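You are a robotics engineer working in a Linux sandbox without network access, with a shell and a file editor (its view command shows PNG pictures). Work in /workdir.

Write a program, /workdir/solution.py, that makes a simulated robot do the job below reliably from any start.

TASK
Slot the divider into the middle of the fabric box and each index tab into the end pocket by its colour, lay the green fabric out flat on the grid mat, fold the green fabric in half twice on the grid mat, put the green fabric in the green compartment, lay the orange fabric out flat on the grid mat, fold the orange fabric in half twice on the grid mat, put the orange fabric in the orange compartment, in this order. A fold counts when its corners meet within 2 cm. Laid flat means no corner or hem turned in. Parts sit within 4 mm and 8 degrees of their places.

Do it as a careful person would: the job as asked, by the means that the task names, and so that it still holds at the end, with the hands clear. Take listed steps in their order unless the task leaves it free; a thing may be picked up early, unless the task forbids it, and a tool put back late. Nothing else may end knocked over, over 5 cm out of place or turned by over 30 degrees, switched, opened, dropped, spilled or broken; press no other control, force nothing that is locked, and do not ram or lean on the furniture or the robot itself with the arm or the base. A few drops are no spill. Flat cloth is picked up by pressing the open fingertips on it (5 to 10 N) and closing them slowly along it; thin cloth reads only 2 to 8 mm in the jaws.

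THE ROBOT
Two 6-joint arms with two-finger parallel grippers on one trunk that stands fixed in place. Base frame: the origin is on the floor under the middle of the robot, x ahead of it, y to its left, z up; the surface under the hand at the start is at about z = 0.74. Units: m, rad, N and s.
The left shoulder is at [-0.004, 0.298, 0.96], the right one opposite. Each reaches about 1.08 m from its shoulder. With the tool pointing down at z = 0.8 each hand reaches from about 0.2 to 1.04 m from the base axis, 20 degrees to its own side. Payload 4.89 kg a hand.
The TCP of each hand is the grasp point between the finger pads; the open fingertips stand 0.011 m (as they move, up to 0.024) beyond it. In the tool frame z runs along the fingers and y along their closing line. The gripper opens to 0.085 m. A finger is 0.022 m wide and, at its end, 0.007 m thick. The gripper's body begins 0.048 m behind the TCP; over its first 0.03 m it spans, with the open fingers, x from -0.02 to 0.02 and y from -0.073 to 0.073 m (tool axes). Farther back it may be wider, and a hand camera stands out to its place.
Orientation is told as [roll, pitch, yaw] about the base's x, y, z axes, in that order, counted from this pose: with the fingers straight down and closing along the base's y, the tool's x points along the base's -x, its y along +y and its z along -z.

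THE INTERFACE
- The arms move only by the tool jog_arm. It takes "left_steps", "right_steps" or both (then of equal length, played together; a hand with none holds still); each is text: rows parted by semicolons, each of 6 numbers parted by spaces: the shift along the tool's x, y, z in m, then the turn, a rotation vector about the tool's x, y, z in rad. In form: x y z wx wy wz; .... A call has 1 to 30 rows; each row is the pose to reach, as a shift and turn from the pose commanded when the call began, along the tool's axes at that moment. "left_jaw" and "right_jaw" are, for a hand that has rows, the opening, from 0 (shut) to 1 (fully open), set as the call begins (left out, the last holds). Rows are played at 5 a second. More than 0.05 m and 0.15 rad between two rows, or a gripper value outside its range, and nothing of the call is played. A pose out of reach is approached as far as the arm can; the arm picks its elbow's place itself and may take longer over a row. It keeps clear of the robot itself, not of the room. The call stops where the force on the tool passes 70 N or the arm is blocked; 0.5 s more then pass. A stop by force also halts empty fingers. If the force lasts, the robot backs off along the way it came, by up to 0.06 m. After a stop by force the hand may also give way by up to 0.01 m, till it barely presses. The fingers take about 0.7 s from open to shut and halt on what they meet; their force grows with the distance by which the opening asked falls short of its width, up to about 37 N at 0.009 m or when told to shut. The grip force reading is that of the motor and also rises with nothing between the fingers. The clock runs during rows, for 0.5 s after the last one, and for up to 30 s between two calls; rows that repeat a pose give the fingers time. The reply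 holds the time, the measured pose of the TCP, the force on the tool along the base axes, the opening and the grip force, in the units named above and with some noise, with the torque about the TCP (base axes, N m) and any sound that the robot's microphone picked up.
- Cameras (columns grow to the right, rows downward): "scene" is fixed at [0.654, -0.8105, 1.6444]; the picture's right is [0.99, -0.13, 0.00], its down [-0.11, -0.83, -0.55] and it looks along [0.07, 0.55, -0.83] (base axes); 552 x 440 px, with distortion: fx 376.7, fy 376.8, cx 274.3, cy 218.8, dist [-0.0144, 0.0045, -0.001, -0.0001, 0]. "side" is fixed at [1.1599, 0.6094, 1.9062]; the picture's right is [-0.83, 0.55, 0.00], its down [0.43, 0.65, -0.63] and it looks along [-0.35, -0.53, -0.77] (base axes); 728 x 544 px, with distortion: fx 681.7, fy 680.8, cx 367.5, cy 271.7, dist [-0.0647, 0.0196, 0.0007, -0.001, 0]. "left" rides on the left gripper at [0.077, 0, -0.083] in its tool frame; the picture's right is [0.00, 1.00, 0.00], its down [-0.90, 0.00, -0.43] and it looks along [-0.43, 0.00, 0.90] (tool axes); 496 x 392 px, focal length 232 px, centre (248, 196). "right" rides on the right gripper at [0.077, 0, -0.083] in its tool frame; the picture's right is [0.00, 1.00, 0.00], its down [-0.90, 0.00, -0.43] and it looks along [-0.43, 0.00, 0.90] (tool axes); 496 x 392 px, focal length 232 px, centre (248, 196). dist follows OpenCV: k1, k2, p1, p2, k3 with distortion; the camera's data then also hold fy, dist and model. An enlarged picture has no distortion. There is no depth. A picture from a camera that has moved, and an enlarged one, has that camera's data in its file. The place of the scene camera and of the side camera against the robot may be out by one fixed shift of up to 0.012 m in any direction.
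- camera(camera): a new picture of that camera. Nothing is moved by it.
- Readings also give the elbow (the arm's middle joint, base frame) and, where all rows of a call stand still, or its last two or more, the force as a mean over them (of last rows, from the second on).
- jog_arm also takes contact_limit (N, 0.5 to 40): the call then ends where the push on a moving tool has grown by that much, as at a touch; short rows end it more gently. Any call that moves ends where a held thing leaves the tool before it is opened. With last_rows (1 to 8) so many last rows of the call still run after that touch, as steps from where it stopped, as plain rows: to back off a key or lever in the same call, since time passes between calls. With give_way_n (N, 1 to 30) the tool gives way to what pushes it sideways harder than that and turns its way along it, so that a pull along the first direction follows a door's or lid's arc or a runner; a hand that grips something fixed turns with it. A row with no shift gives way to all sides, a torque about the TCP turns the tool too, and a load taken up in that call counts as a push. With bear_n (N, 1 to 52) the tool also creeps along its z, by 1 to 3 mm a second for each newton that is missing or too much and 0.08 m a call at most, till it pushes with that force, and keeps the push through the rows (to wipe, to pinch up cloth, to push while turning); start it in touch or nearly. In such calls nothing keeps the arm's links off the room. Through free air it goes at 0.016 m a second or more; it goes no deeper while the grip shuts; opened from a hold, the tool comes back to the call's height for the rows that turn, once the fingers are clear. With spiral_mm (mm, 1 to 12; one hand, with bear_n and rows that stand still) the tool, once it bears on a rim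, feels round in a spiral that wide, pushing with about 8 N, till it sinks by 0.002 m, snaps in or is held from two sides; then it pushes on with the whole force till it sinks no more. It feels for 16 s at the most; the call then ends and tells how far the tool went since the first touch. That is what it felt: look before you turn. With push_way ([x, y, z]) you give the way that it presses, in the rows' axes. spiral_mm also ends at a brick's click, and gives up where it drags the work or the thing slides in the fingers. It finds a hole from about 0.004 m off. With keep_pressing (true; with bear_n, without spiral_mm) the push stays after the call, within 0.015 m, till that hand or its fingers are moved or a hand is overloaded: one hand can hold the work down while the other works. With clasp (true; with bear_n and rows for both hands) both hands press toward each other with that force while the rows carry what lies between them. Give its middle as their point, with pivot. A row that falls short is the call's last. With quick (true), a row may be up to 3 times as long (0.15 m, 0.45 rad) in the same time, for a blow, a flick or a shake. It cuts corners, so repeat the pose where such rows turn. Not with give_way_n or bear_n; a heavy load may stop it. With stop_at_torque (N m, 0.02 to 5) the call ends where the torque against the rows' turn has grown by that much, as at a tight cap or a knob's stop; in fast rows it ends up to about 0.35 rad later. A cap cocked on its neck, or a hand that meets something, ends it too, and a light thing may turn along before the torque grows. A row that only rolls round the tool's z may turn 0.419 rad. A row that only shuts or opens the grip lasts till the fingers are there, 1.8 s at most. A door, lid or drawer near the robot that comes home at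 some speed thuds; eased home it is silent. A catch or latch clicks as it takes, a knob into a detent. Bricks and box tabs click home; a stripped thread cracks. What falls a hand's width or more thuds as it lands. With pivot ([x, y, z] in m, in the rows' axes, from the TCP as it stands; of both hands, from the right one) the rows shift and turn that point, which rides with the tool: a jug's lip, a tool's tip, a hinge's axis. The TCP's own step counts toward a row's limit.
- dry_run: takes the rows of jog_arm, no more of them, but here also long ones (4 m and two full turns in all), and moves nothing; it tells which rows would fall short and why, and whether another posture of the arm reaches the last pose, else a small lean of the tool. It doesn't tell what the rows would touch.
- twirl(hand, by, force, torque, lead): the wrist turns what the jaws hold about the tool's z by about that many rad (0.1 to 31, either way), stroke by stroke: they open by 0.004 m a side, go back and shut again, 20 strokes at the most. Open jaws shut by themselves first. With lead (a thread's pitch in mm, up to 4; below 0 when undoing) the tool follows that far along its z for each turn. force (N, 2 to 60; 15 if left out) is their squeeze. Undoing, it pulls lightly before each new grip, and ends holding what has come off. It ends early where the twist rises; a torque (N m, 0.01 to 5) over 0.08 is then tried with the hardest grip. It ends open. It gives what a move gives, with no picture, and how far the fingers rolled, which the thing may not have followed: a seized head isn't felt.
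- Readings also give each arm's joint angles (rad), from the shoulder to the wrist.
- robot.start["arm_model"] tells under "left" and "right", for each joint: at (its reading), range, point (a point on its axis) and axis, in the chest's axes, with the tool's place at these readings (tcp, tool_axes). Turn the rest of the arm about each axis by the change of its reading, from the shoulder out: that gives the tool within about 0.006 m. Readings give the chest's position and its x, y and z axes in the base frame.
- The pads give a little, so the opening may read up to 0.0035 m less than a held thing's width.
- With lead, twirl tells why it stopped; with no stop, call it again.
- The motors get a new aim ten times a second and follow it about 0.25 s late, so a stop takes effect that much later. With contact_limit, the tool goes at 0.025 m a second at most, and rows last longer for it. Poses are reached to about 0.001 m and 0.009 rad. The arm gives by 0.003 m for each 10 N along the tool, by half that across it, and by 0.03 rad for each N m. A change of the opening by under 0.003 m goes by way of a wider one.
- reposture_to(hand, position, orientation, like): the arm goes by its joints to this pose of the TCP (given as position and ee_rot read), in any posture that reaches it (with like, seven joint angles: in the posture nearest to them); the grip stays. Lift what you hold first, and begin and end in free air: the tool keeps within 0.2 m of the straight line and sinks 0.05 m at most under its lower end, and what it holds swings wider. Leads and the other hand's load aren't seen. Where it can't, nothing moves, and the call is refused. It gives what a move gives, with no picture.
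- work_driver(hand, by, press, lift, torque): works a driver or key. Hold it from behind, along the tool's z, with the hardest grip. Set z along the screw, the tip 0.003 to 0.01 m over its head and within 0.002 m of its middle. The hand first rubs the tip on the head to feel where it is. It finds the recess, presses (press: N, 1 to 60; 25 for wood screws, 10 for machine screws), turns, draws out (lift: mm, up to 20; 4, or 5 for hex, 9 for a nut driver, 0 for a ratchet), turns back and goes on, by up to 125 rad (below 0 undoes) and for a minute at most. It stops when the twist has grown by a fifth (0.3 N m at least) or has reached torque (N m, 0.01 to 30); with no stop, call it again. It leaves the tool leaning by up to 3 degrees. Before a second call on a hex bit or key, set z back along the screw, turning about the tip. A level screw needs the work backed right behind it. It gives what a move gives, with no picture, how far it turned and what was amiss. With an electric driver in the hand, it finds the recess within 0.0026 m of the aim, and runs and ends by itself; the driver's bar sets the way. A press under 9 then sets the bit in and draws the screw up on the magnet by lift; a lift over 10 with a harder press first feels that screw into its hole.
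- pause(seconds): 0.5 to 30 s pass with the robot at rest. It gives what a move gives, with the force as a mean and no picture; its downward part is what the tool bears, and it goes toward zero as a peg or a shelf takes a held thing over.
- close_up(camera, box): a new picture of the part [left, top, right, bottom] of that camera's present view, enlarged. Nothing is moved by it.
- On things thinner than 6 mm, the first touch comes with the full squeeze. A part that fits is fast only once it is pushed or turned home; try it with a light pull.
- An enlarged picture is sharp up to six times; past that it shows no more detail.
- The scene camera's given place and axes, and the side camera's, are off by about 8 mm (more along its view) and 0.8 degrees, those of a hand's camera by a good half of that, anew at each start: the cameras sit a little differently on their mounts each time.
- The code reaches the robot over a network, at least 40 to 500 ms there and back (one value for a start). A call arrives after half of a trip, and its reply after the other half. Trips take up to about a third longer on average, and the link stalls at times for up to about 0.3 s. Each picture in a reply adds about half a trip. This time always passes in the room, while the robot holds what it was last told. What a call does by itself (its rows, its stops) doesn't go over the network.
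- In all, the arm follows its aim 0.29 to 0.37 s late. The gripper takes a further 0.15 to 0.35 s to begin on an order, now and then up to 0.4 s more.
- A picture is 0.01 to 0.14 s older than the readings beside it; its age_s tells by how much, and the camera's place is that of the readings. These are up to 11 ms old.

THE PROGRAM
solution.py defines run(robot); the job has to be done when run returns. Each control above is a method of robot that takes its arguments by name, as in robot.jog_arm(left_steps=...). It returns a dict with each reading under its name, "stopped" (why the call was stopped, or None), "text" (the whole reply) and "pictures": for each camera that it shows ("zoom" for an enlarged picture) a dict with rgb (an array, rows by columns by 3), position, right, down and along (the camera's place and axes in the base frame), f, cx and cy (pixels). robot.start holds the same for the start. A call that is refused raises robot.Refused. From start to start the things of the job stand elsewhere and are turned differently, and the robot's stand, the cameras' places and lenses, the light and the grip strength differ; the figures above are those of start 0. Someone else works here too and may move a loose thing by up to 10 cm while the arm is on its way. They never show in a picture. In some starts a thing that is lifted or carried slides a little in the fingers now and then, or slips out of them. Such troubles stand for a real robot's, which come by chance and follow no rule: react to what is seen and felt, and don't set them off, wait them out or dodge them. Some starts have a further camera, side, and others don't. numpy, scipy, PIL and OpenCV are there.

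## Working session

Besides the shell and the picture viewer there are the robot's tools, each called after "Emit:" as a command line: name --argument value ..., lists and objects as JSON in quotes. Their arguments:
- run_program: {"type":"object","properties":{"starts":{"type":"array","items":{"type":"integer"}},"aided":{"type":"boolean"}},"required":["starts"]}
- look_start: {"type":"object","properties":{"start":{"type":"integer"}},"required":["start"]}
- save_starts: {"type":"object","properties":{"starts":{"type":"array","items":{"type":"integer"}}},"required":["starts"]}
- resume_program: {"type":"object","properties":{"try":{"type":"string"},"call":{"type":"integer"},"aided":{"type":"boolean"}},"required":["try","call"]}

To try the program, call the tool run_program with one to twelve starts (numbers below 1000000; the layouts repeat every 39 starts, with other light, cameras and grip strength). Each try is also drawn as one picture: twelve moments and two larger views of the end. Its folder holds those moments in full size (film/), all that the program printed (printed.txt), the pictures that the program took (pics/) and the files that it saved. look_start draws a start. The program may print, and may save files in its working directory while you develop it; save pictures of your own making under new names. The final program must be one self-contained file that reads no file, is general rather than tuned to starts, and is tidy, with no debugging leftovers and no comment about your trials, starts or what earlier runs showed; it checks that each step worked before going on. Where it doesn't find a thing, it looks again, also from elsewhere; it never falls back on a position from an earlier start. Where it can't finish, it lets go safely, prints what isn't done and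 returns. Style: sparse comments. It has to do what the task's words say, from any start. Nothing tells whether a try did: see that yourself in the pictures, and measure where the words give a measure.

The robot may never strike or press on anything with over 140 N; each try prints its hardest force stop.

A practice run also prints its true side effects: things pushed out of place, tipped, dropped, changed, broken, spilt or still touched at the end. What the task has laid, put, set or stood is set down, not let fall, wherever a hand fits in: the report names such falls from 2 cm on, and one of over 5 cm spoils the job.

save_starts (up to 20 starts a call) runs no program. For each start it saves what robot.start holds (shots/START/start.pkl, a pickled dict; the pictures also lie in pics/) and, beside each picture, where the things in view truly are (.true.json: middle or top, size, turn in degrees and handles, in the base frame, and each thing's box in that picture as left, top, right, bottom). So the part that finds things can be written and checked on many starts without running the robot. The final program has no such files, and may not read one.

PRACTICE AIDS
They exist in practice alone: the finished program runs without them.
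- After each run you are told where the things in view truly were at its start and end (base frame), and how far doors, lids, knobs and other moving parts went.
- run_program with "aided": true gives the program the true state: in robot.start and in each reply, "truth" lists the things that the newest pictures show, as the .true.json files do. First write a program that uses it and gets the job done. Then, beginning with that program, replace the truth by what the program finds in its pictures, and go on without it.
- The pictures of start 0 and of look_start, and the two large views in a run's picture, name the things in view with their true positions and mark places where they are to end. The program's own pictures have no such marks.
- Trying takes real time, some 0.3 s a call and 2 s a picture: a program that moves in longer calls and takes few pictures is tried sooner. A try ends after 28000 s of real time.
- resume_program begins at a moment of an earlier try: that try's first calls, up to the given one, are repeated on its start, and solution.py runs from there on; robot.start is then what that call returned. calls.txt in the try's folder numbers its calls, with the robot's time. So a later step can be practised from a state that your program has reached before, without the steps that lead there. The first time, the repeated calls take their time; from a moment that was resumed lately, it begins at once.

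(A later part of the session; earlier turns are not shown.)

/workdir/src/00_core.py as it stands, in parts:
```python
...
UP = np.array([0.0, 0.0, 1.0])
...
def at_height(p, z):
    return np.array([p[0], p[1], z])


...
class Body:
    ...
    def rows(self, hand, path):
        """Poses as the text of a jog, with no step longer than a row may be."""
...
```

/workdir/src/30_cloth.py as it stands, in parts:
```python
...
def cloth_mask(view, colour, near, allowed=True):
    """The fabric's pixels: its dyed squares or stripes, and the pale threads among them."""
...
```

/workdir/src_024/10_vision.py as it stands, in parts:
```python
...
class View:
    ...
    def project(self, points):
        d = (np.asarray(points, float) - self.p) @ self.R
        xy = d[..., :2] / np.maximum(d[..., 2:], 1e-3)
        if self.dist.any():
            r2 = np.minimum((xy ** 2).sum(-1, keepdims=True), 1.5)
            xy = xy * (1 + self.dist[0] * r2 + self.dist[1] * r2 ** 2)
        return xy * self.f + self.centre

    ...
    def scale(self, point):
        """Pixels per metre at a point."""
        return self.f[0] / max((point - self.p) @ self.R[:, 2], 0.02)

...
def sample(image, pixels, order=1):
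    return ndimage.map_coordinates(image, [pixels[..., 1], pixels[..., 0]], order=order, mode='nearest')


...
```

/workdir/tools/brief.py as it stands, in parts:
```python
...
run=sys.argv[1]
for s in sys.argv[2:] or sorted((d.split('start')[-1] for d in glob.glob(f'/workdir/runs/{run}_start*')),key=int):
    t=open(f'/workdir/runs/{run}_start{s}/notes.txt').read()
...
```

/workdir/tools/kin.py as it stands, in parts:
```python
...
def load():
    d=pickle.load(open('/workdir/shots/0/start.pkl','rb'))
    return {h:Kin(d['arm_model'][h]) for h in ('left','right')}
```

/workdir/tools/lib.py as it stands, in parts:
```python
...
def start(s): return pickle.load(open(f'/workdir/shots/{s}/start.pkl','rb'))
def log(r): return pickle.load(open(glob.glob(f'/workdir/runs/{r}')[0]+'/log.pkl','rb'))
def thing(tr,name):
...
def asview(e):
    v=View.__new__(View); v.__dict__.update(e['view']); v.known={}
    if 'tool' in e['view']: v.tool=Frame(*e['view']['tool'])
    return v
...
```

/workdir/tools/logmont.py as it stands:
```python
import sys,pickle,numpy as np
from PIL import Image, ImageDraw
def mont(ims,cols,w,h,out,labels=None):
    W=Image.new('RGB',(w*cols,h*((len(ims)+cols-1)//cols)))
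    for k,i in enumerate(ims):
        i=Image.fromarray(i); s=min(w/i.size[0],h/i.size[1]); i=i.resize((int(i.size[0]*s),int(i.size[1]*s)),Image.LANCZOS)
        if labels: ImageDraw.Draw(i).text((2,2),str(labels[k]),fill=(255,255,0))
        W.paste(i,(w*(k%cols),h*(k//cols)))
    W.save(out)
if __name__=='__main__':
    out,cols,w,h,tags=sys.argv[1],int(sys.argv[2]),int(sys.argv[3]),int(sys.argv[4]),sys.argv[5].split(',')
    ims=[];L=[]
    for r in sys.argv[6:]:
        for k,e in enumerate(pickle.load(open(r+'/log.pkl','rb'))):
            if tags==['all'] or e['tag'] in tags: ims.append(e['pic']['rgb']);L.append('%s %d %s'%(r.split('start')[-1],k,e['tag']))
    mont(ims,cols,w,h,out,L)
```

```bash
cd /workdir; grep -h "TRIAL end" runs/026*/notes.txt | awk '{k=$6" "$7" "$8; a[k]=a[k]" "$9} END{for(k in a) print k":"a[k]}' | sort -n; echo; grep -E "TRIAL middle|TURN|FOLD2|STOWED|Trace|TROUBLE|OFF" runs/026*/notes.txt | sed 's/runs.026_start//; s/.notes.txt//' | cut -c1-150
```

```text
7 0.034 0: 1.8 2.4 7.8 2.3 2.0 3.3 1.8
7 0.034 1: 2.6 1.7 8.3 1.6 2.1 1.4
7 0.05 0: 2.6 3.4 3.2 2.1 7.7
7 0.05 1: 2.3 8.8 2.4 8.0 2.1 8.5
14 0.034 0: 5.4 2.3 2.0 6.5 2.9 2.6
14 0.034 1: 1.5 5.0 2.0 2.0 7.3
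14 0.05 0: 6.8 4.3 2.3 3.0 6.5 7.1
14 0.05 1: 7.6 9.2 8.7 3.0
25 0.034 0: 3.2 3.9 3.0 3.0 1.4 6.7
25 0.034 1: 2.0 7.2 7.9 7.0 8.4
25 0.05 0: 2.8 3.2 4.3 2.6
25 0.05 1: 2.4 4.4 4.0 2.2

100:[172 382 #39] TRIAL middle 25 0.034 1 1.4 [-0.6  2.4 26.8]
100:[173 384 #39] OFF right 0.0122 0.009 None
100:[186 406 #44] FOLD2 green [203. 127. 115. 131. 143.] [11. 49. 34. 30.] False
100:[306 713 #64] TURN 1.7
100:[321 737 #71] FOLD2 green [176. 124. 115. 118. 132.] [ 6. 13. 14. 31.] True
100:[333 768 #73] STOWED green [177. 122. 117. 131. 120.] (array([-12.,   0.,   8.]), array([-9., -3.,  9.]), 0.772) [132. 133.] 0.85 True
101:[141 282 #33] TURN 1.7
101:[156 300 #40] FOLD2 green [225. 122. 168. 120. 149.] [-0. 85. 20. 26.] False
101:[368 704 #74] TRIAL middle 25 0.034 1 7.8 [-0.1 -1.2 26.8]
101:[369 706 #74] OFF right 0.0122 0.011 None
101:[382 721 #79] FOLD2 green [191. 100. 101. 150. 150.] [ 9. 38. 15. 31.] False
101:[399 766 #79] OFF left 0.0099 0.025 None
101:[399 766 #79] OFF right 0.0092 0.031 None
102:[37 72 #14] OFF left 0.0045 0.007 stopped in row 2 (left hand): the held thing left the tool; the commanded pose is now the measured one
102:[37 72 #14] OFF right 0.0026 0.003 stopped in row 2 (left hand): the held thing left the tool; the commanded pose is now the measured one
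102:[42 79 #14] OFF left 0.0093 0.007 None
102:[42 79 #14] TROUBLE the pinch missed the green fabric
102:[202 355 #43] TRIAL middle 14 0.034 1 1.9 [ 0.  -1.6 14.9]
102:[216 371 #48] FOLD2 green [171. 115. 123. 119. 117.] [ 1.  4.  5. 25.] True
102:[228 394 #50] STOWED green [168. 117. 125. 109. 117.] (array([5., 1., 6.]), array([ 4., -0.,  8.]), 0.767) [122. 127.] 0.92 True
102:[247 425 #55] TROUBLE the pinch missed the orange fabric
102:[316 567 #64] OFF left 0.0087 0.004 None
102:[429 760 #89] TRIAL middle 14 0.034 1 1.9 [ 0.8  0.1 14. ]
102:[443 776 #94] FOLD2 orange [166. 121. 118. 106. 121.] [ 6.  6.  9. 30.] True
102:[455 799 #96] STOWED orange [167. 113. 100. 136. 117.] (array([-5.,  3.,  7.]), array([2., 4., 7.]), 0.774) [116. 126.] 0.86 True
103:[244 464 #48] TRIAL middle 25 0.034 1 7.3 [-0.6  0.1 26.2]
103:[245 467 #48] OFF right 0.0117 0.004 None
103:[258 484 #53] FOLD2 green [174. 123. 127. 113. 118.] [ 2. 16. 14. 22.] False
103:[267 514 #53] TROUBLE the pinch missed the green fabric
104:[114 232 #27] TURN 2.6
104:[129 248 #34] FOLD2 green [170. 123. 118. 122. 118.] [ 2.  4.  5. 31.] True
104:[141 273 #36] STOWED green [166. 119. 115. 116. 111.] (array([-17.,   4.,   8.]), array([-18.,   3.,  14.]), 0.773) [122. 123.] 0.87 True
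104:[308 561 #69] TRIAL middle 25 0.034 0 2.0 [ 1.9  0.5 23.4]
104:[309 563 #69] OFF right 0.0127 0.009 None
104:[322 580 #74] FOLD2 orange [169. 125. 118. 113. 118.] [ 7.  4.  6. 31.] True
104:[334 604 #76] STOWED orange [165. 112. 107. 124. 119.] (array([-4.,  3.,  7.]), array([-7.,  3.,  9.]), 0.771) [114. 126.] 0.91 True
105:[160 308 #36] TRIAL middle 14 0.034 1 2.7 [-0.6  0.5 12.1]
105:[174 326 #41] FOLD2 green [176. 118. 119. 126. 127.] [-2. 16.  8. 21.] False
105:[297 605 #62] TROUBLE the pinch missed the green fabric
105:[437 876 #92] TRIAL middle 14 0.034 1 2.0 [-0.5 -0.4 15.2]
105:[451 895 #97] FOLD2 green [204.  97. 102. 152. 160.] [ 8. 56. 27. 31.] False
106:[72 161 #17] OFF left 0.0083 0.004 None
106:[165 331 #39] TRIAL middle 14 0.034 0 6.9 [-1.2 -0.2 13.3]
106:[179 349 #44] FOLD2 green [170. 130. 126. 120. 105.] [ 4.  8.  8. 27.] True
106:[191 372 #46] STOWED green [172. 127. 115. 127. 105.] (array([ 4., -2., 10.]), array([ 8., -6., 11.]), 0.787) [134. 134.] 0.82 True
106:[328 655 #70] TURN 1.7
106:[343 673 #77] FOLD2 orange [202. 122. 158. 123. 136.] [ 0. 43. 15. 30.] False
107:[143 283 #34] TURN 3.7
107:[158 300 #41] FOLD2 green [201. 123. 156. 134. 125.] [-4. 51. 14. 30.] False
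107:[348 649 #72] TRIAL middle 14 0.034 0 3.7 [ 0.7  0.  15. ]
107:[362 669 #77] FOLD2 green [167. 129. 115. 108. 119.] [ 6.  5.  5. 30.] True
107:[374 695 #79] STOWED green [166. 110. 110. 132. 115.] (array([12.,  3.,  8.]), array([15.,  5., 10.]), 0.771) [121. 128.] 0.87 True
107:[393 727 #84] TROUBLE the pinch missed the orange fabric
108:[215 396 #45] TRIAL middle 25 0.034 1 6.8 [ 0.1  0.2 24.9]
108:[216 398 #45] OFF right 0.0128 0.010 None
108:[229 414 #50] FOLD2 green [173. 127. 126. 115. 121.] [-0.  5.  7. 30.] True
108:[241 437 #52] STOWED green [172. 120. 127. 118. 116.] (array([ 0., -3.,  6.]), array([-2., -2., 14.]), 0.767) [128. 129.] 0.89 True
108:[453 840 #91] TRIAL middle 25 0.034 0 4.2 [ 0.8  1.9 24.9]
108:[454 842 #91] OFF right 0.0134 0.003 None
108:[467 858 #96] FOLD2 orange [169. 111. 120. 121. 121.] [ 5.  9.  7. 31.] True
108:[479 883 #98] STOWED orange [168. 106. 114. 135. 120.] (array([-9.,  3.,  5.]), array([-10.,   6.,  10.]), 0.771) [120. 133.] 0.82 True
109:[216 467 #45] TRIAL middle 14 0.034 1 2.0 [-0.7  0.  15.1]
109:[217 469 #45] OFF right 0.0094 0.005 None
109:[230 489 #50] FOLD2 green [168. 122. 116. 114. 121.] [ 2.  8. 12. 26.] True
109:[242 518 #52] STOWED green [170. 121. 124. 116. 119.] (array([1., 5., 4.]), array([-0.,  6., 11.]), 0.771) [127. 128.] 0.92 True
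109:[243 522 #52] OFF right 0.0100 0.004 None
109:[257 550 #57] OFF right 0.0055 0.012 stopped in row 2 (right hand): the held thing left the tool; the commanded pose is now the measured one
109:[262 559 #57] TROUBLE the pinch missed the orange fabric
109:[278 592 #60] TROUBLE the pinch missed the orange fabric
110:[101 233 #24] TURN 2.0
110:[116 252 #31] FOLD2 green [172. 121. 128. 119. 120.] [ 4.  6.  4. 30.] True
110:[128 278 #33] STOWED green [172. 121. 121. 120. 120.] (array([-7.,  5.,  6.]), array([-8.,  4.,  6.]), 0.769) [123. 125.] 0.92 True
110:[147 315 #38] TROUBLE the pinch missed the orange fabric
110:[367 767 #78] TRIAL middle 14 0.034 1 2.1 [-1.9 -2.1 15.3]
110:[381 788 #83] FOLD2 orange [166. 120. 111. 118. 115.] [ 7.  1.  5. 28.] True
110:[393 816 #85] STOWED orange [168. 118. 113. 125. 119.] (array([-10.,   4.,   8.]), array([-8.,  2., 15.]), 0.77) [121. 122.] 0.88 True
111:[226 454 #48] TRIAL middle 25 0.034 0 4.0 [-2.8 -1.7 26.6]
111:[227 456 #48] OFF right 0.0128 0.015 None
111:[240 473 #53] FOLD2 green [178. 124. 133. 122. 104.] [ 3. 22. 18. 27.] False
111:[430 852 #84] TRIAL middle 25 0.034 1 6.6 [-0.2 -0.5 24.7]
111:[431 854 #84] OFF right 0.0130 0.007 None
111:[444 871 #89] FOLD2 green [175. 131. 131. 112. 117.] [ 1. 12.  6. 22.] True
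111:[456 894 #91] STOWED green [174. 134. 137. 102. 118.] (array([ 1., -2.,  7.]), array([-1., -9., 12.]), 0.777) [131. 140.] 0.86 False
```

```bash
cd /workdir/tools && cat > trials.py <<'E'
from lib import *
run=sys.argv[1]; rows=[]
for d in sorted(glob.glob(f'/workdir/runs/{run}_start*')):
    lg=pickle.load(open(d+'/log.pkl','rb'))
    for a,b in zip(lg,lg[1:]):
        if a['tag']=='before' and b['tag']=='after':
            i=a['info']; out=i['out']; res=[]
            for sg in ((1,) if i['kind']=='end' else (1,-1)):
                ext=[]
                for e in (a,b):
                    v=asview(e); m=cloth_mask(v,i['colour'],i['point'])
                    s=np.arange(0.0,0.17,0.001); lanes=np.linspace(-0.012,0.012,7) if i['kind']=='end' else np.linspace(-.05,.05,11)
                    P=at_height(i['point'],.743)+sg*s[:,None,None]*out+lanes[:,None]*np.cross(UP,out)
                    on=sample(m,v.project(P),0)
                    ext.append([s[on[:,k]].max() if on[:,k].any() else np.nan for k in range(len(lanes))])
                res.append(1000*np.nanmedian(np.subtract(*ext)))
            rows.append((i['kind'],i['force'],i['opening'],i['slow'],round(b['width']*1000,1),np.round(res),d[-3:]))
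import itertools
for k,g in itertools.groupby(sorted(rows,key=lambda r:r[:5]),key=lambda r:r[:4]):
    print(k,'  '.join('%.1f:%s'%(r[4],','.join('%.0f'%x for x in r[5])) for r in g))
E
python3 trials.py 026 2>/dev/null; python3 folds.py 026 ../view/a.png 210 100 101 102 103 104 105 106 107 108 109 110 111
```

```text
('end', 7, 0.034, 0) 1.8:3  1.8:0  2.0:0  2.3:14  2.4:0  3.3:-4  7.8:16
('end', 7, 0.034, 1) 1.4:0  1.6:-1  1.7:12  2.1:13  2.6:13  8.3:13
('end', 7, 0.05, 0) 2.1:0  2.6:11  3.2:0  3.4:0  7.7:0
('end', 7, 0.05, 1) 2.1:19  2.3:0  2.4:-4  8.0:0  8.5:8  8.8:0
('end', 14, 0.034, 0) 2.0:15  2.3:0  2.6:15  2.9:10  5.4:11  6.5:0
('end', 14, 0.034, 1) 1.5:2  2.0:13  2.0:16  5.0:12  7.3:0
('end', 14, 0.05, 0) 2.3:16  3.0:0  4.3:23  6.5:14  6.8:22  7.1:13
('end', 14, 0.05, 1) 3.0:0  7.6:16  8.7:8  9.2:9
('end', 25, 0.034, 0) 1.4:1  3.0:17  3.0:17  3.2:9  3.9:0  6.7:14
('end', 25, 0.034, 1) 2.0:0  7.0:13  7.2:0  7.9:0  8.4:10
('end', 25, 0.05, 0) 2.6:12  2.8:0  3.2:21  4.3:0
('end', 25, 0.05, 1) 2.2:10  2.4:8  4.0:7  4.4:22
('middle', 14, 0.034, 0) 3.7:2,10  6.9:10,7
('middle', 14, 0.034, 1) 1.9:11,2  1.9:8,0  2.0:1,11  2.0:1,10  2.1:0,10  2.7:1,12
('middle', 25, 0.034, 0) 2.0:9,11  4.0:7,0  4.2:9,13
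('middle', 25, 0.034, 1) 1.4:1,1  6.6:12,2  6.8:4,9  7.3:10,11  7.8:4,15
```

View /workdir/view/a.png

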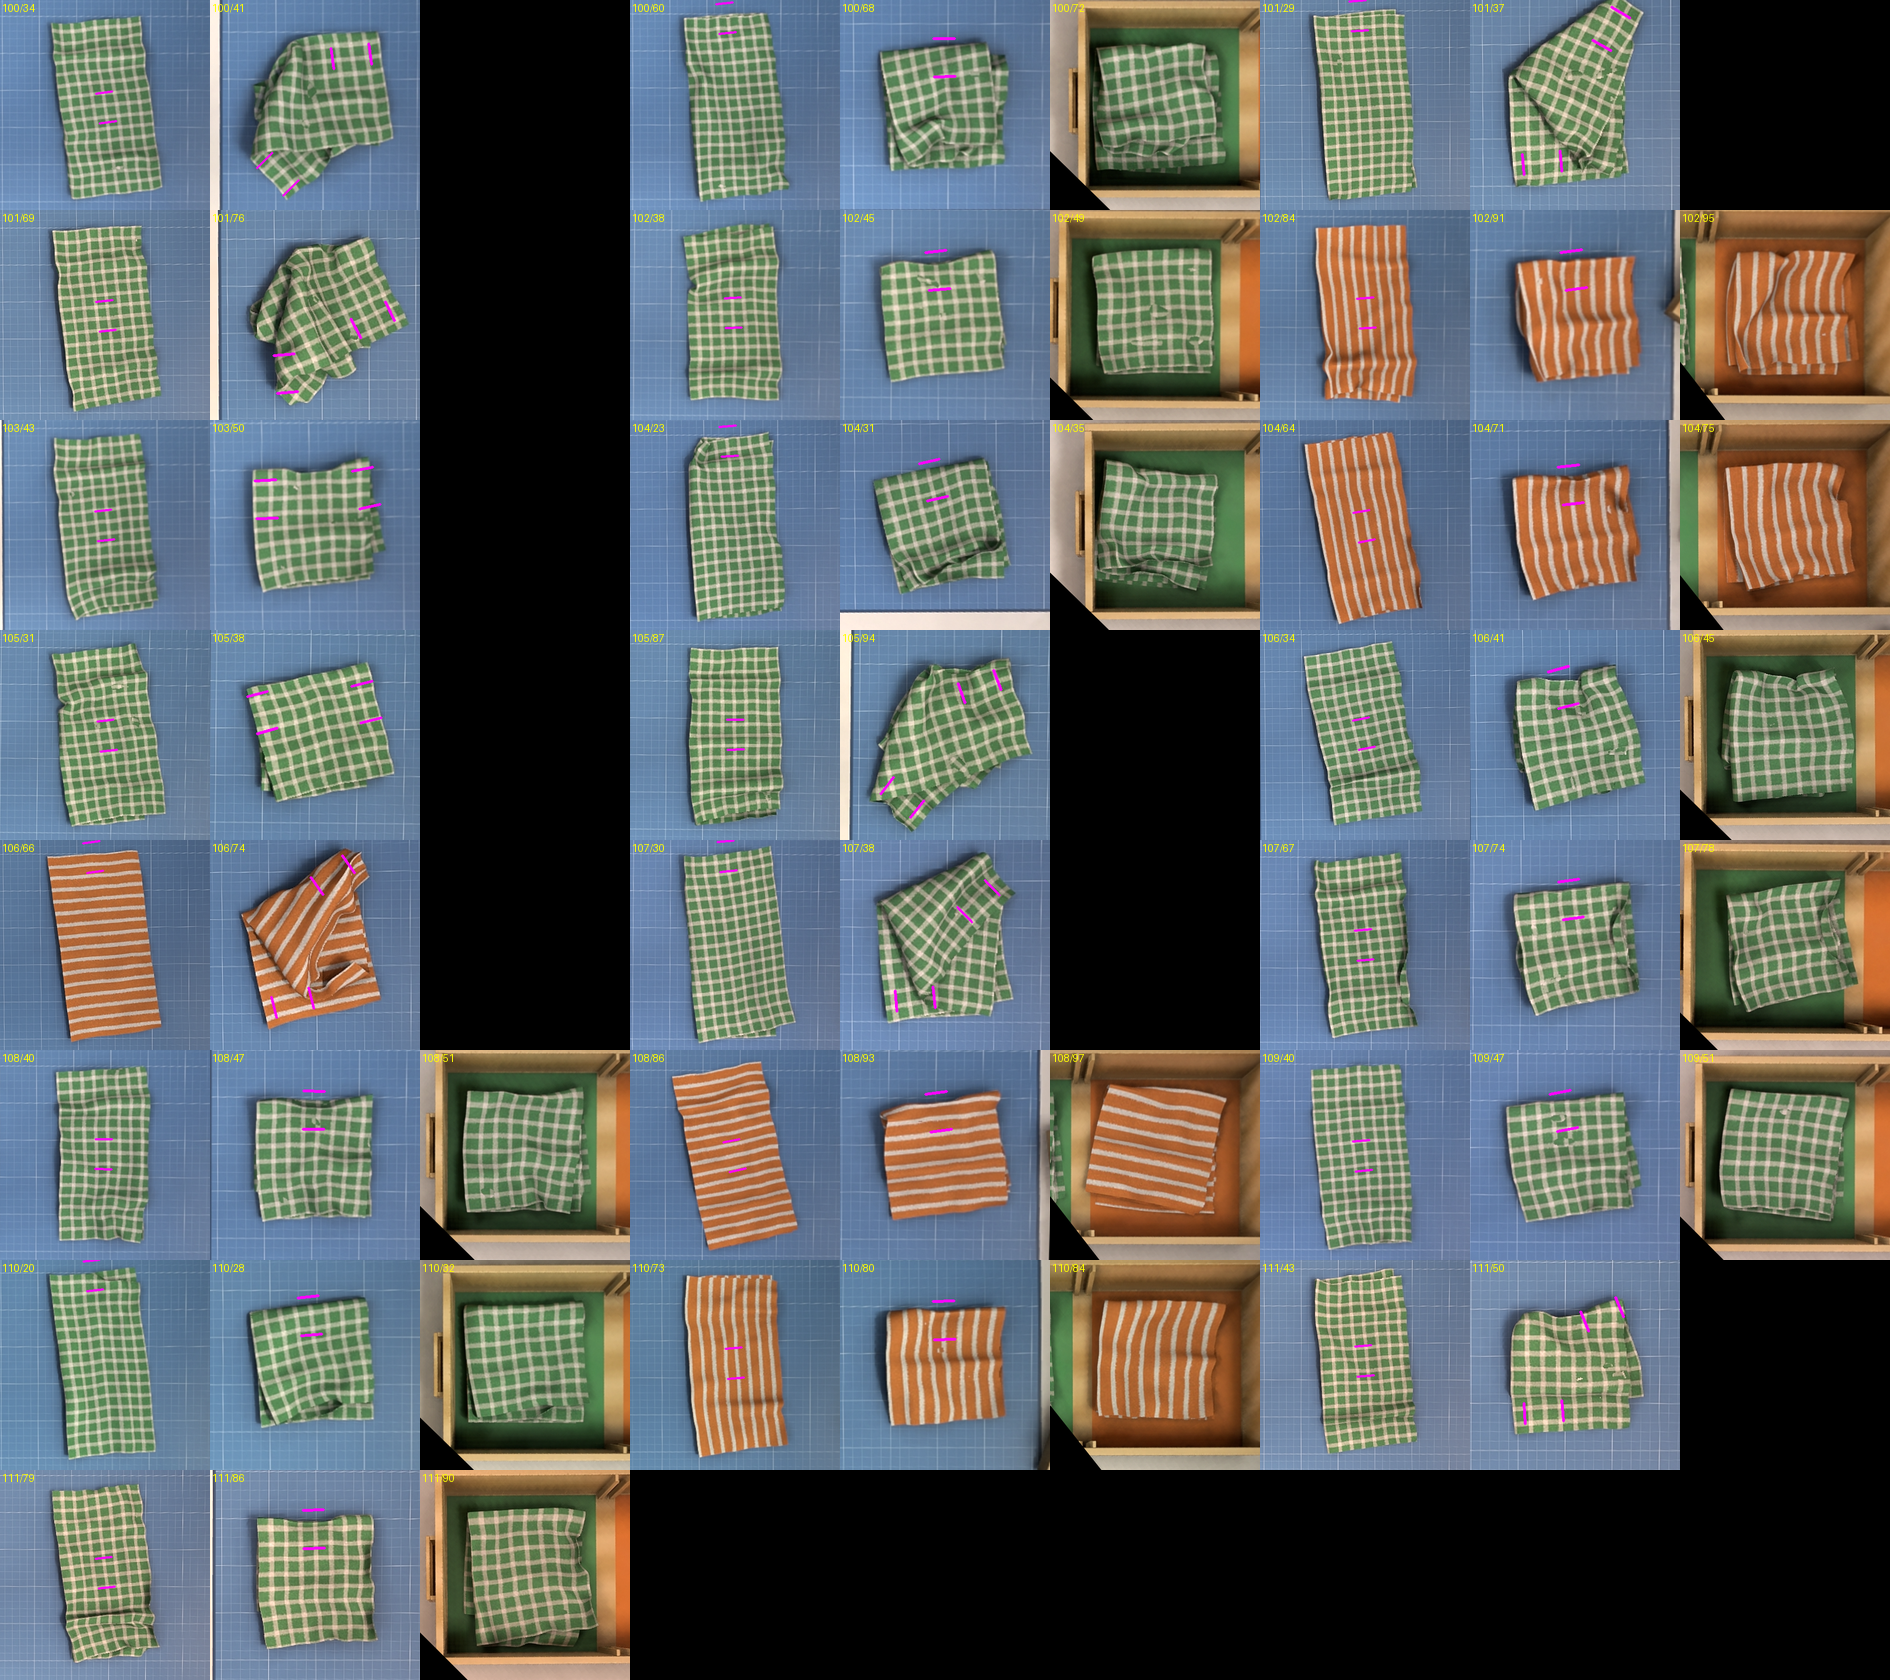

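```bash
cd /workdir/tools && cat > mids.py <<'E'
from lib import *
run=sys.argv[1]; ims=[];L=[]
for d in sorted(glob.glob(f'/workdir/runs/{run}_start*')):
    lg=pickle.load(open(d+'/log.pkl','rb'))
    for k,e in enumerate(lg):
        if e['tag']=='lifted':
            for j in (0,1):
                im=lg[k+j]['view']['rgb']
                if j==0:
                    v=asview(e); px=v.project(e['info']['point']+[0,0,.02]); s=v.scale(e['info']['point'])
                    im=cv2.getRectSubPix(im,(int(.32*s),int(.25*s)),tuple(map(float,px)))
                ims.append(im); L.append('%s/%d w%.1f'%(d[-3:],k,lg[k-1]['width']*1000))
mont(ims,6,320,250,sys.argv[2],L)
E
python3 mids.py 026 ../view/a.png
```

```text
(no output)
```

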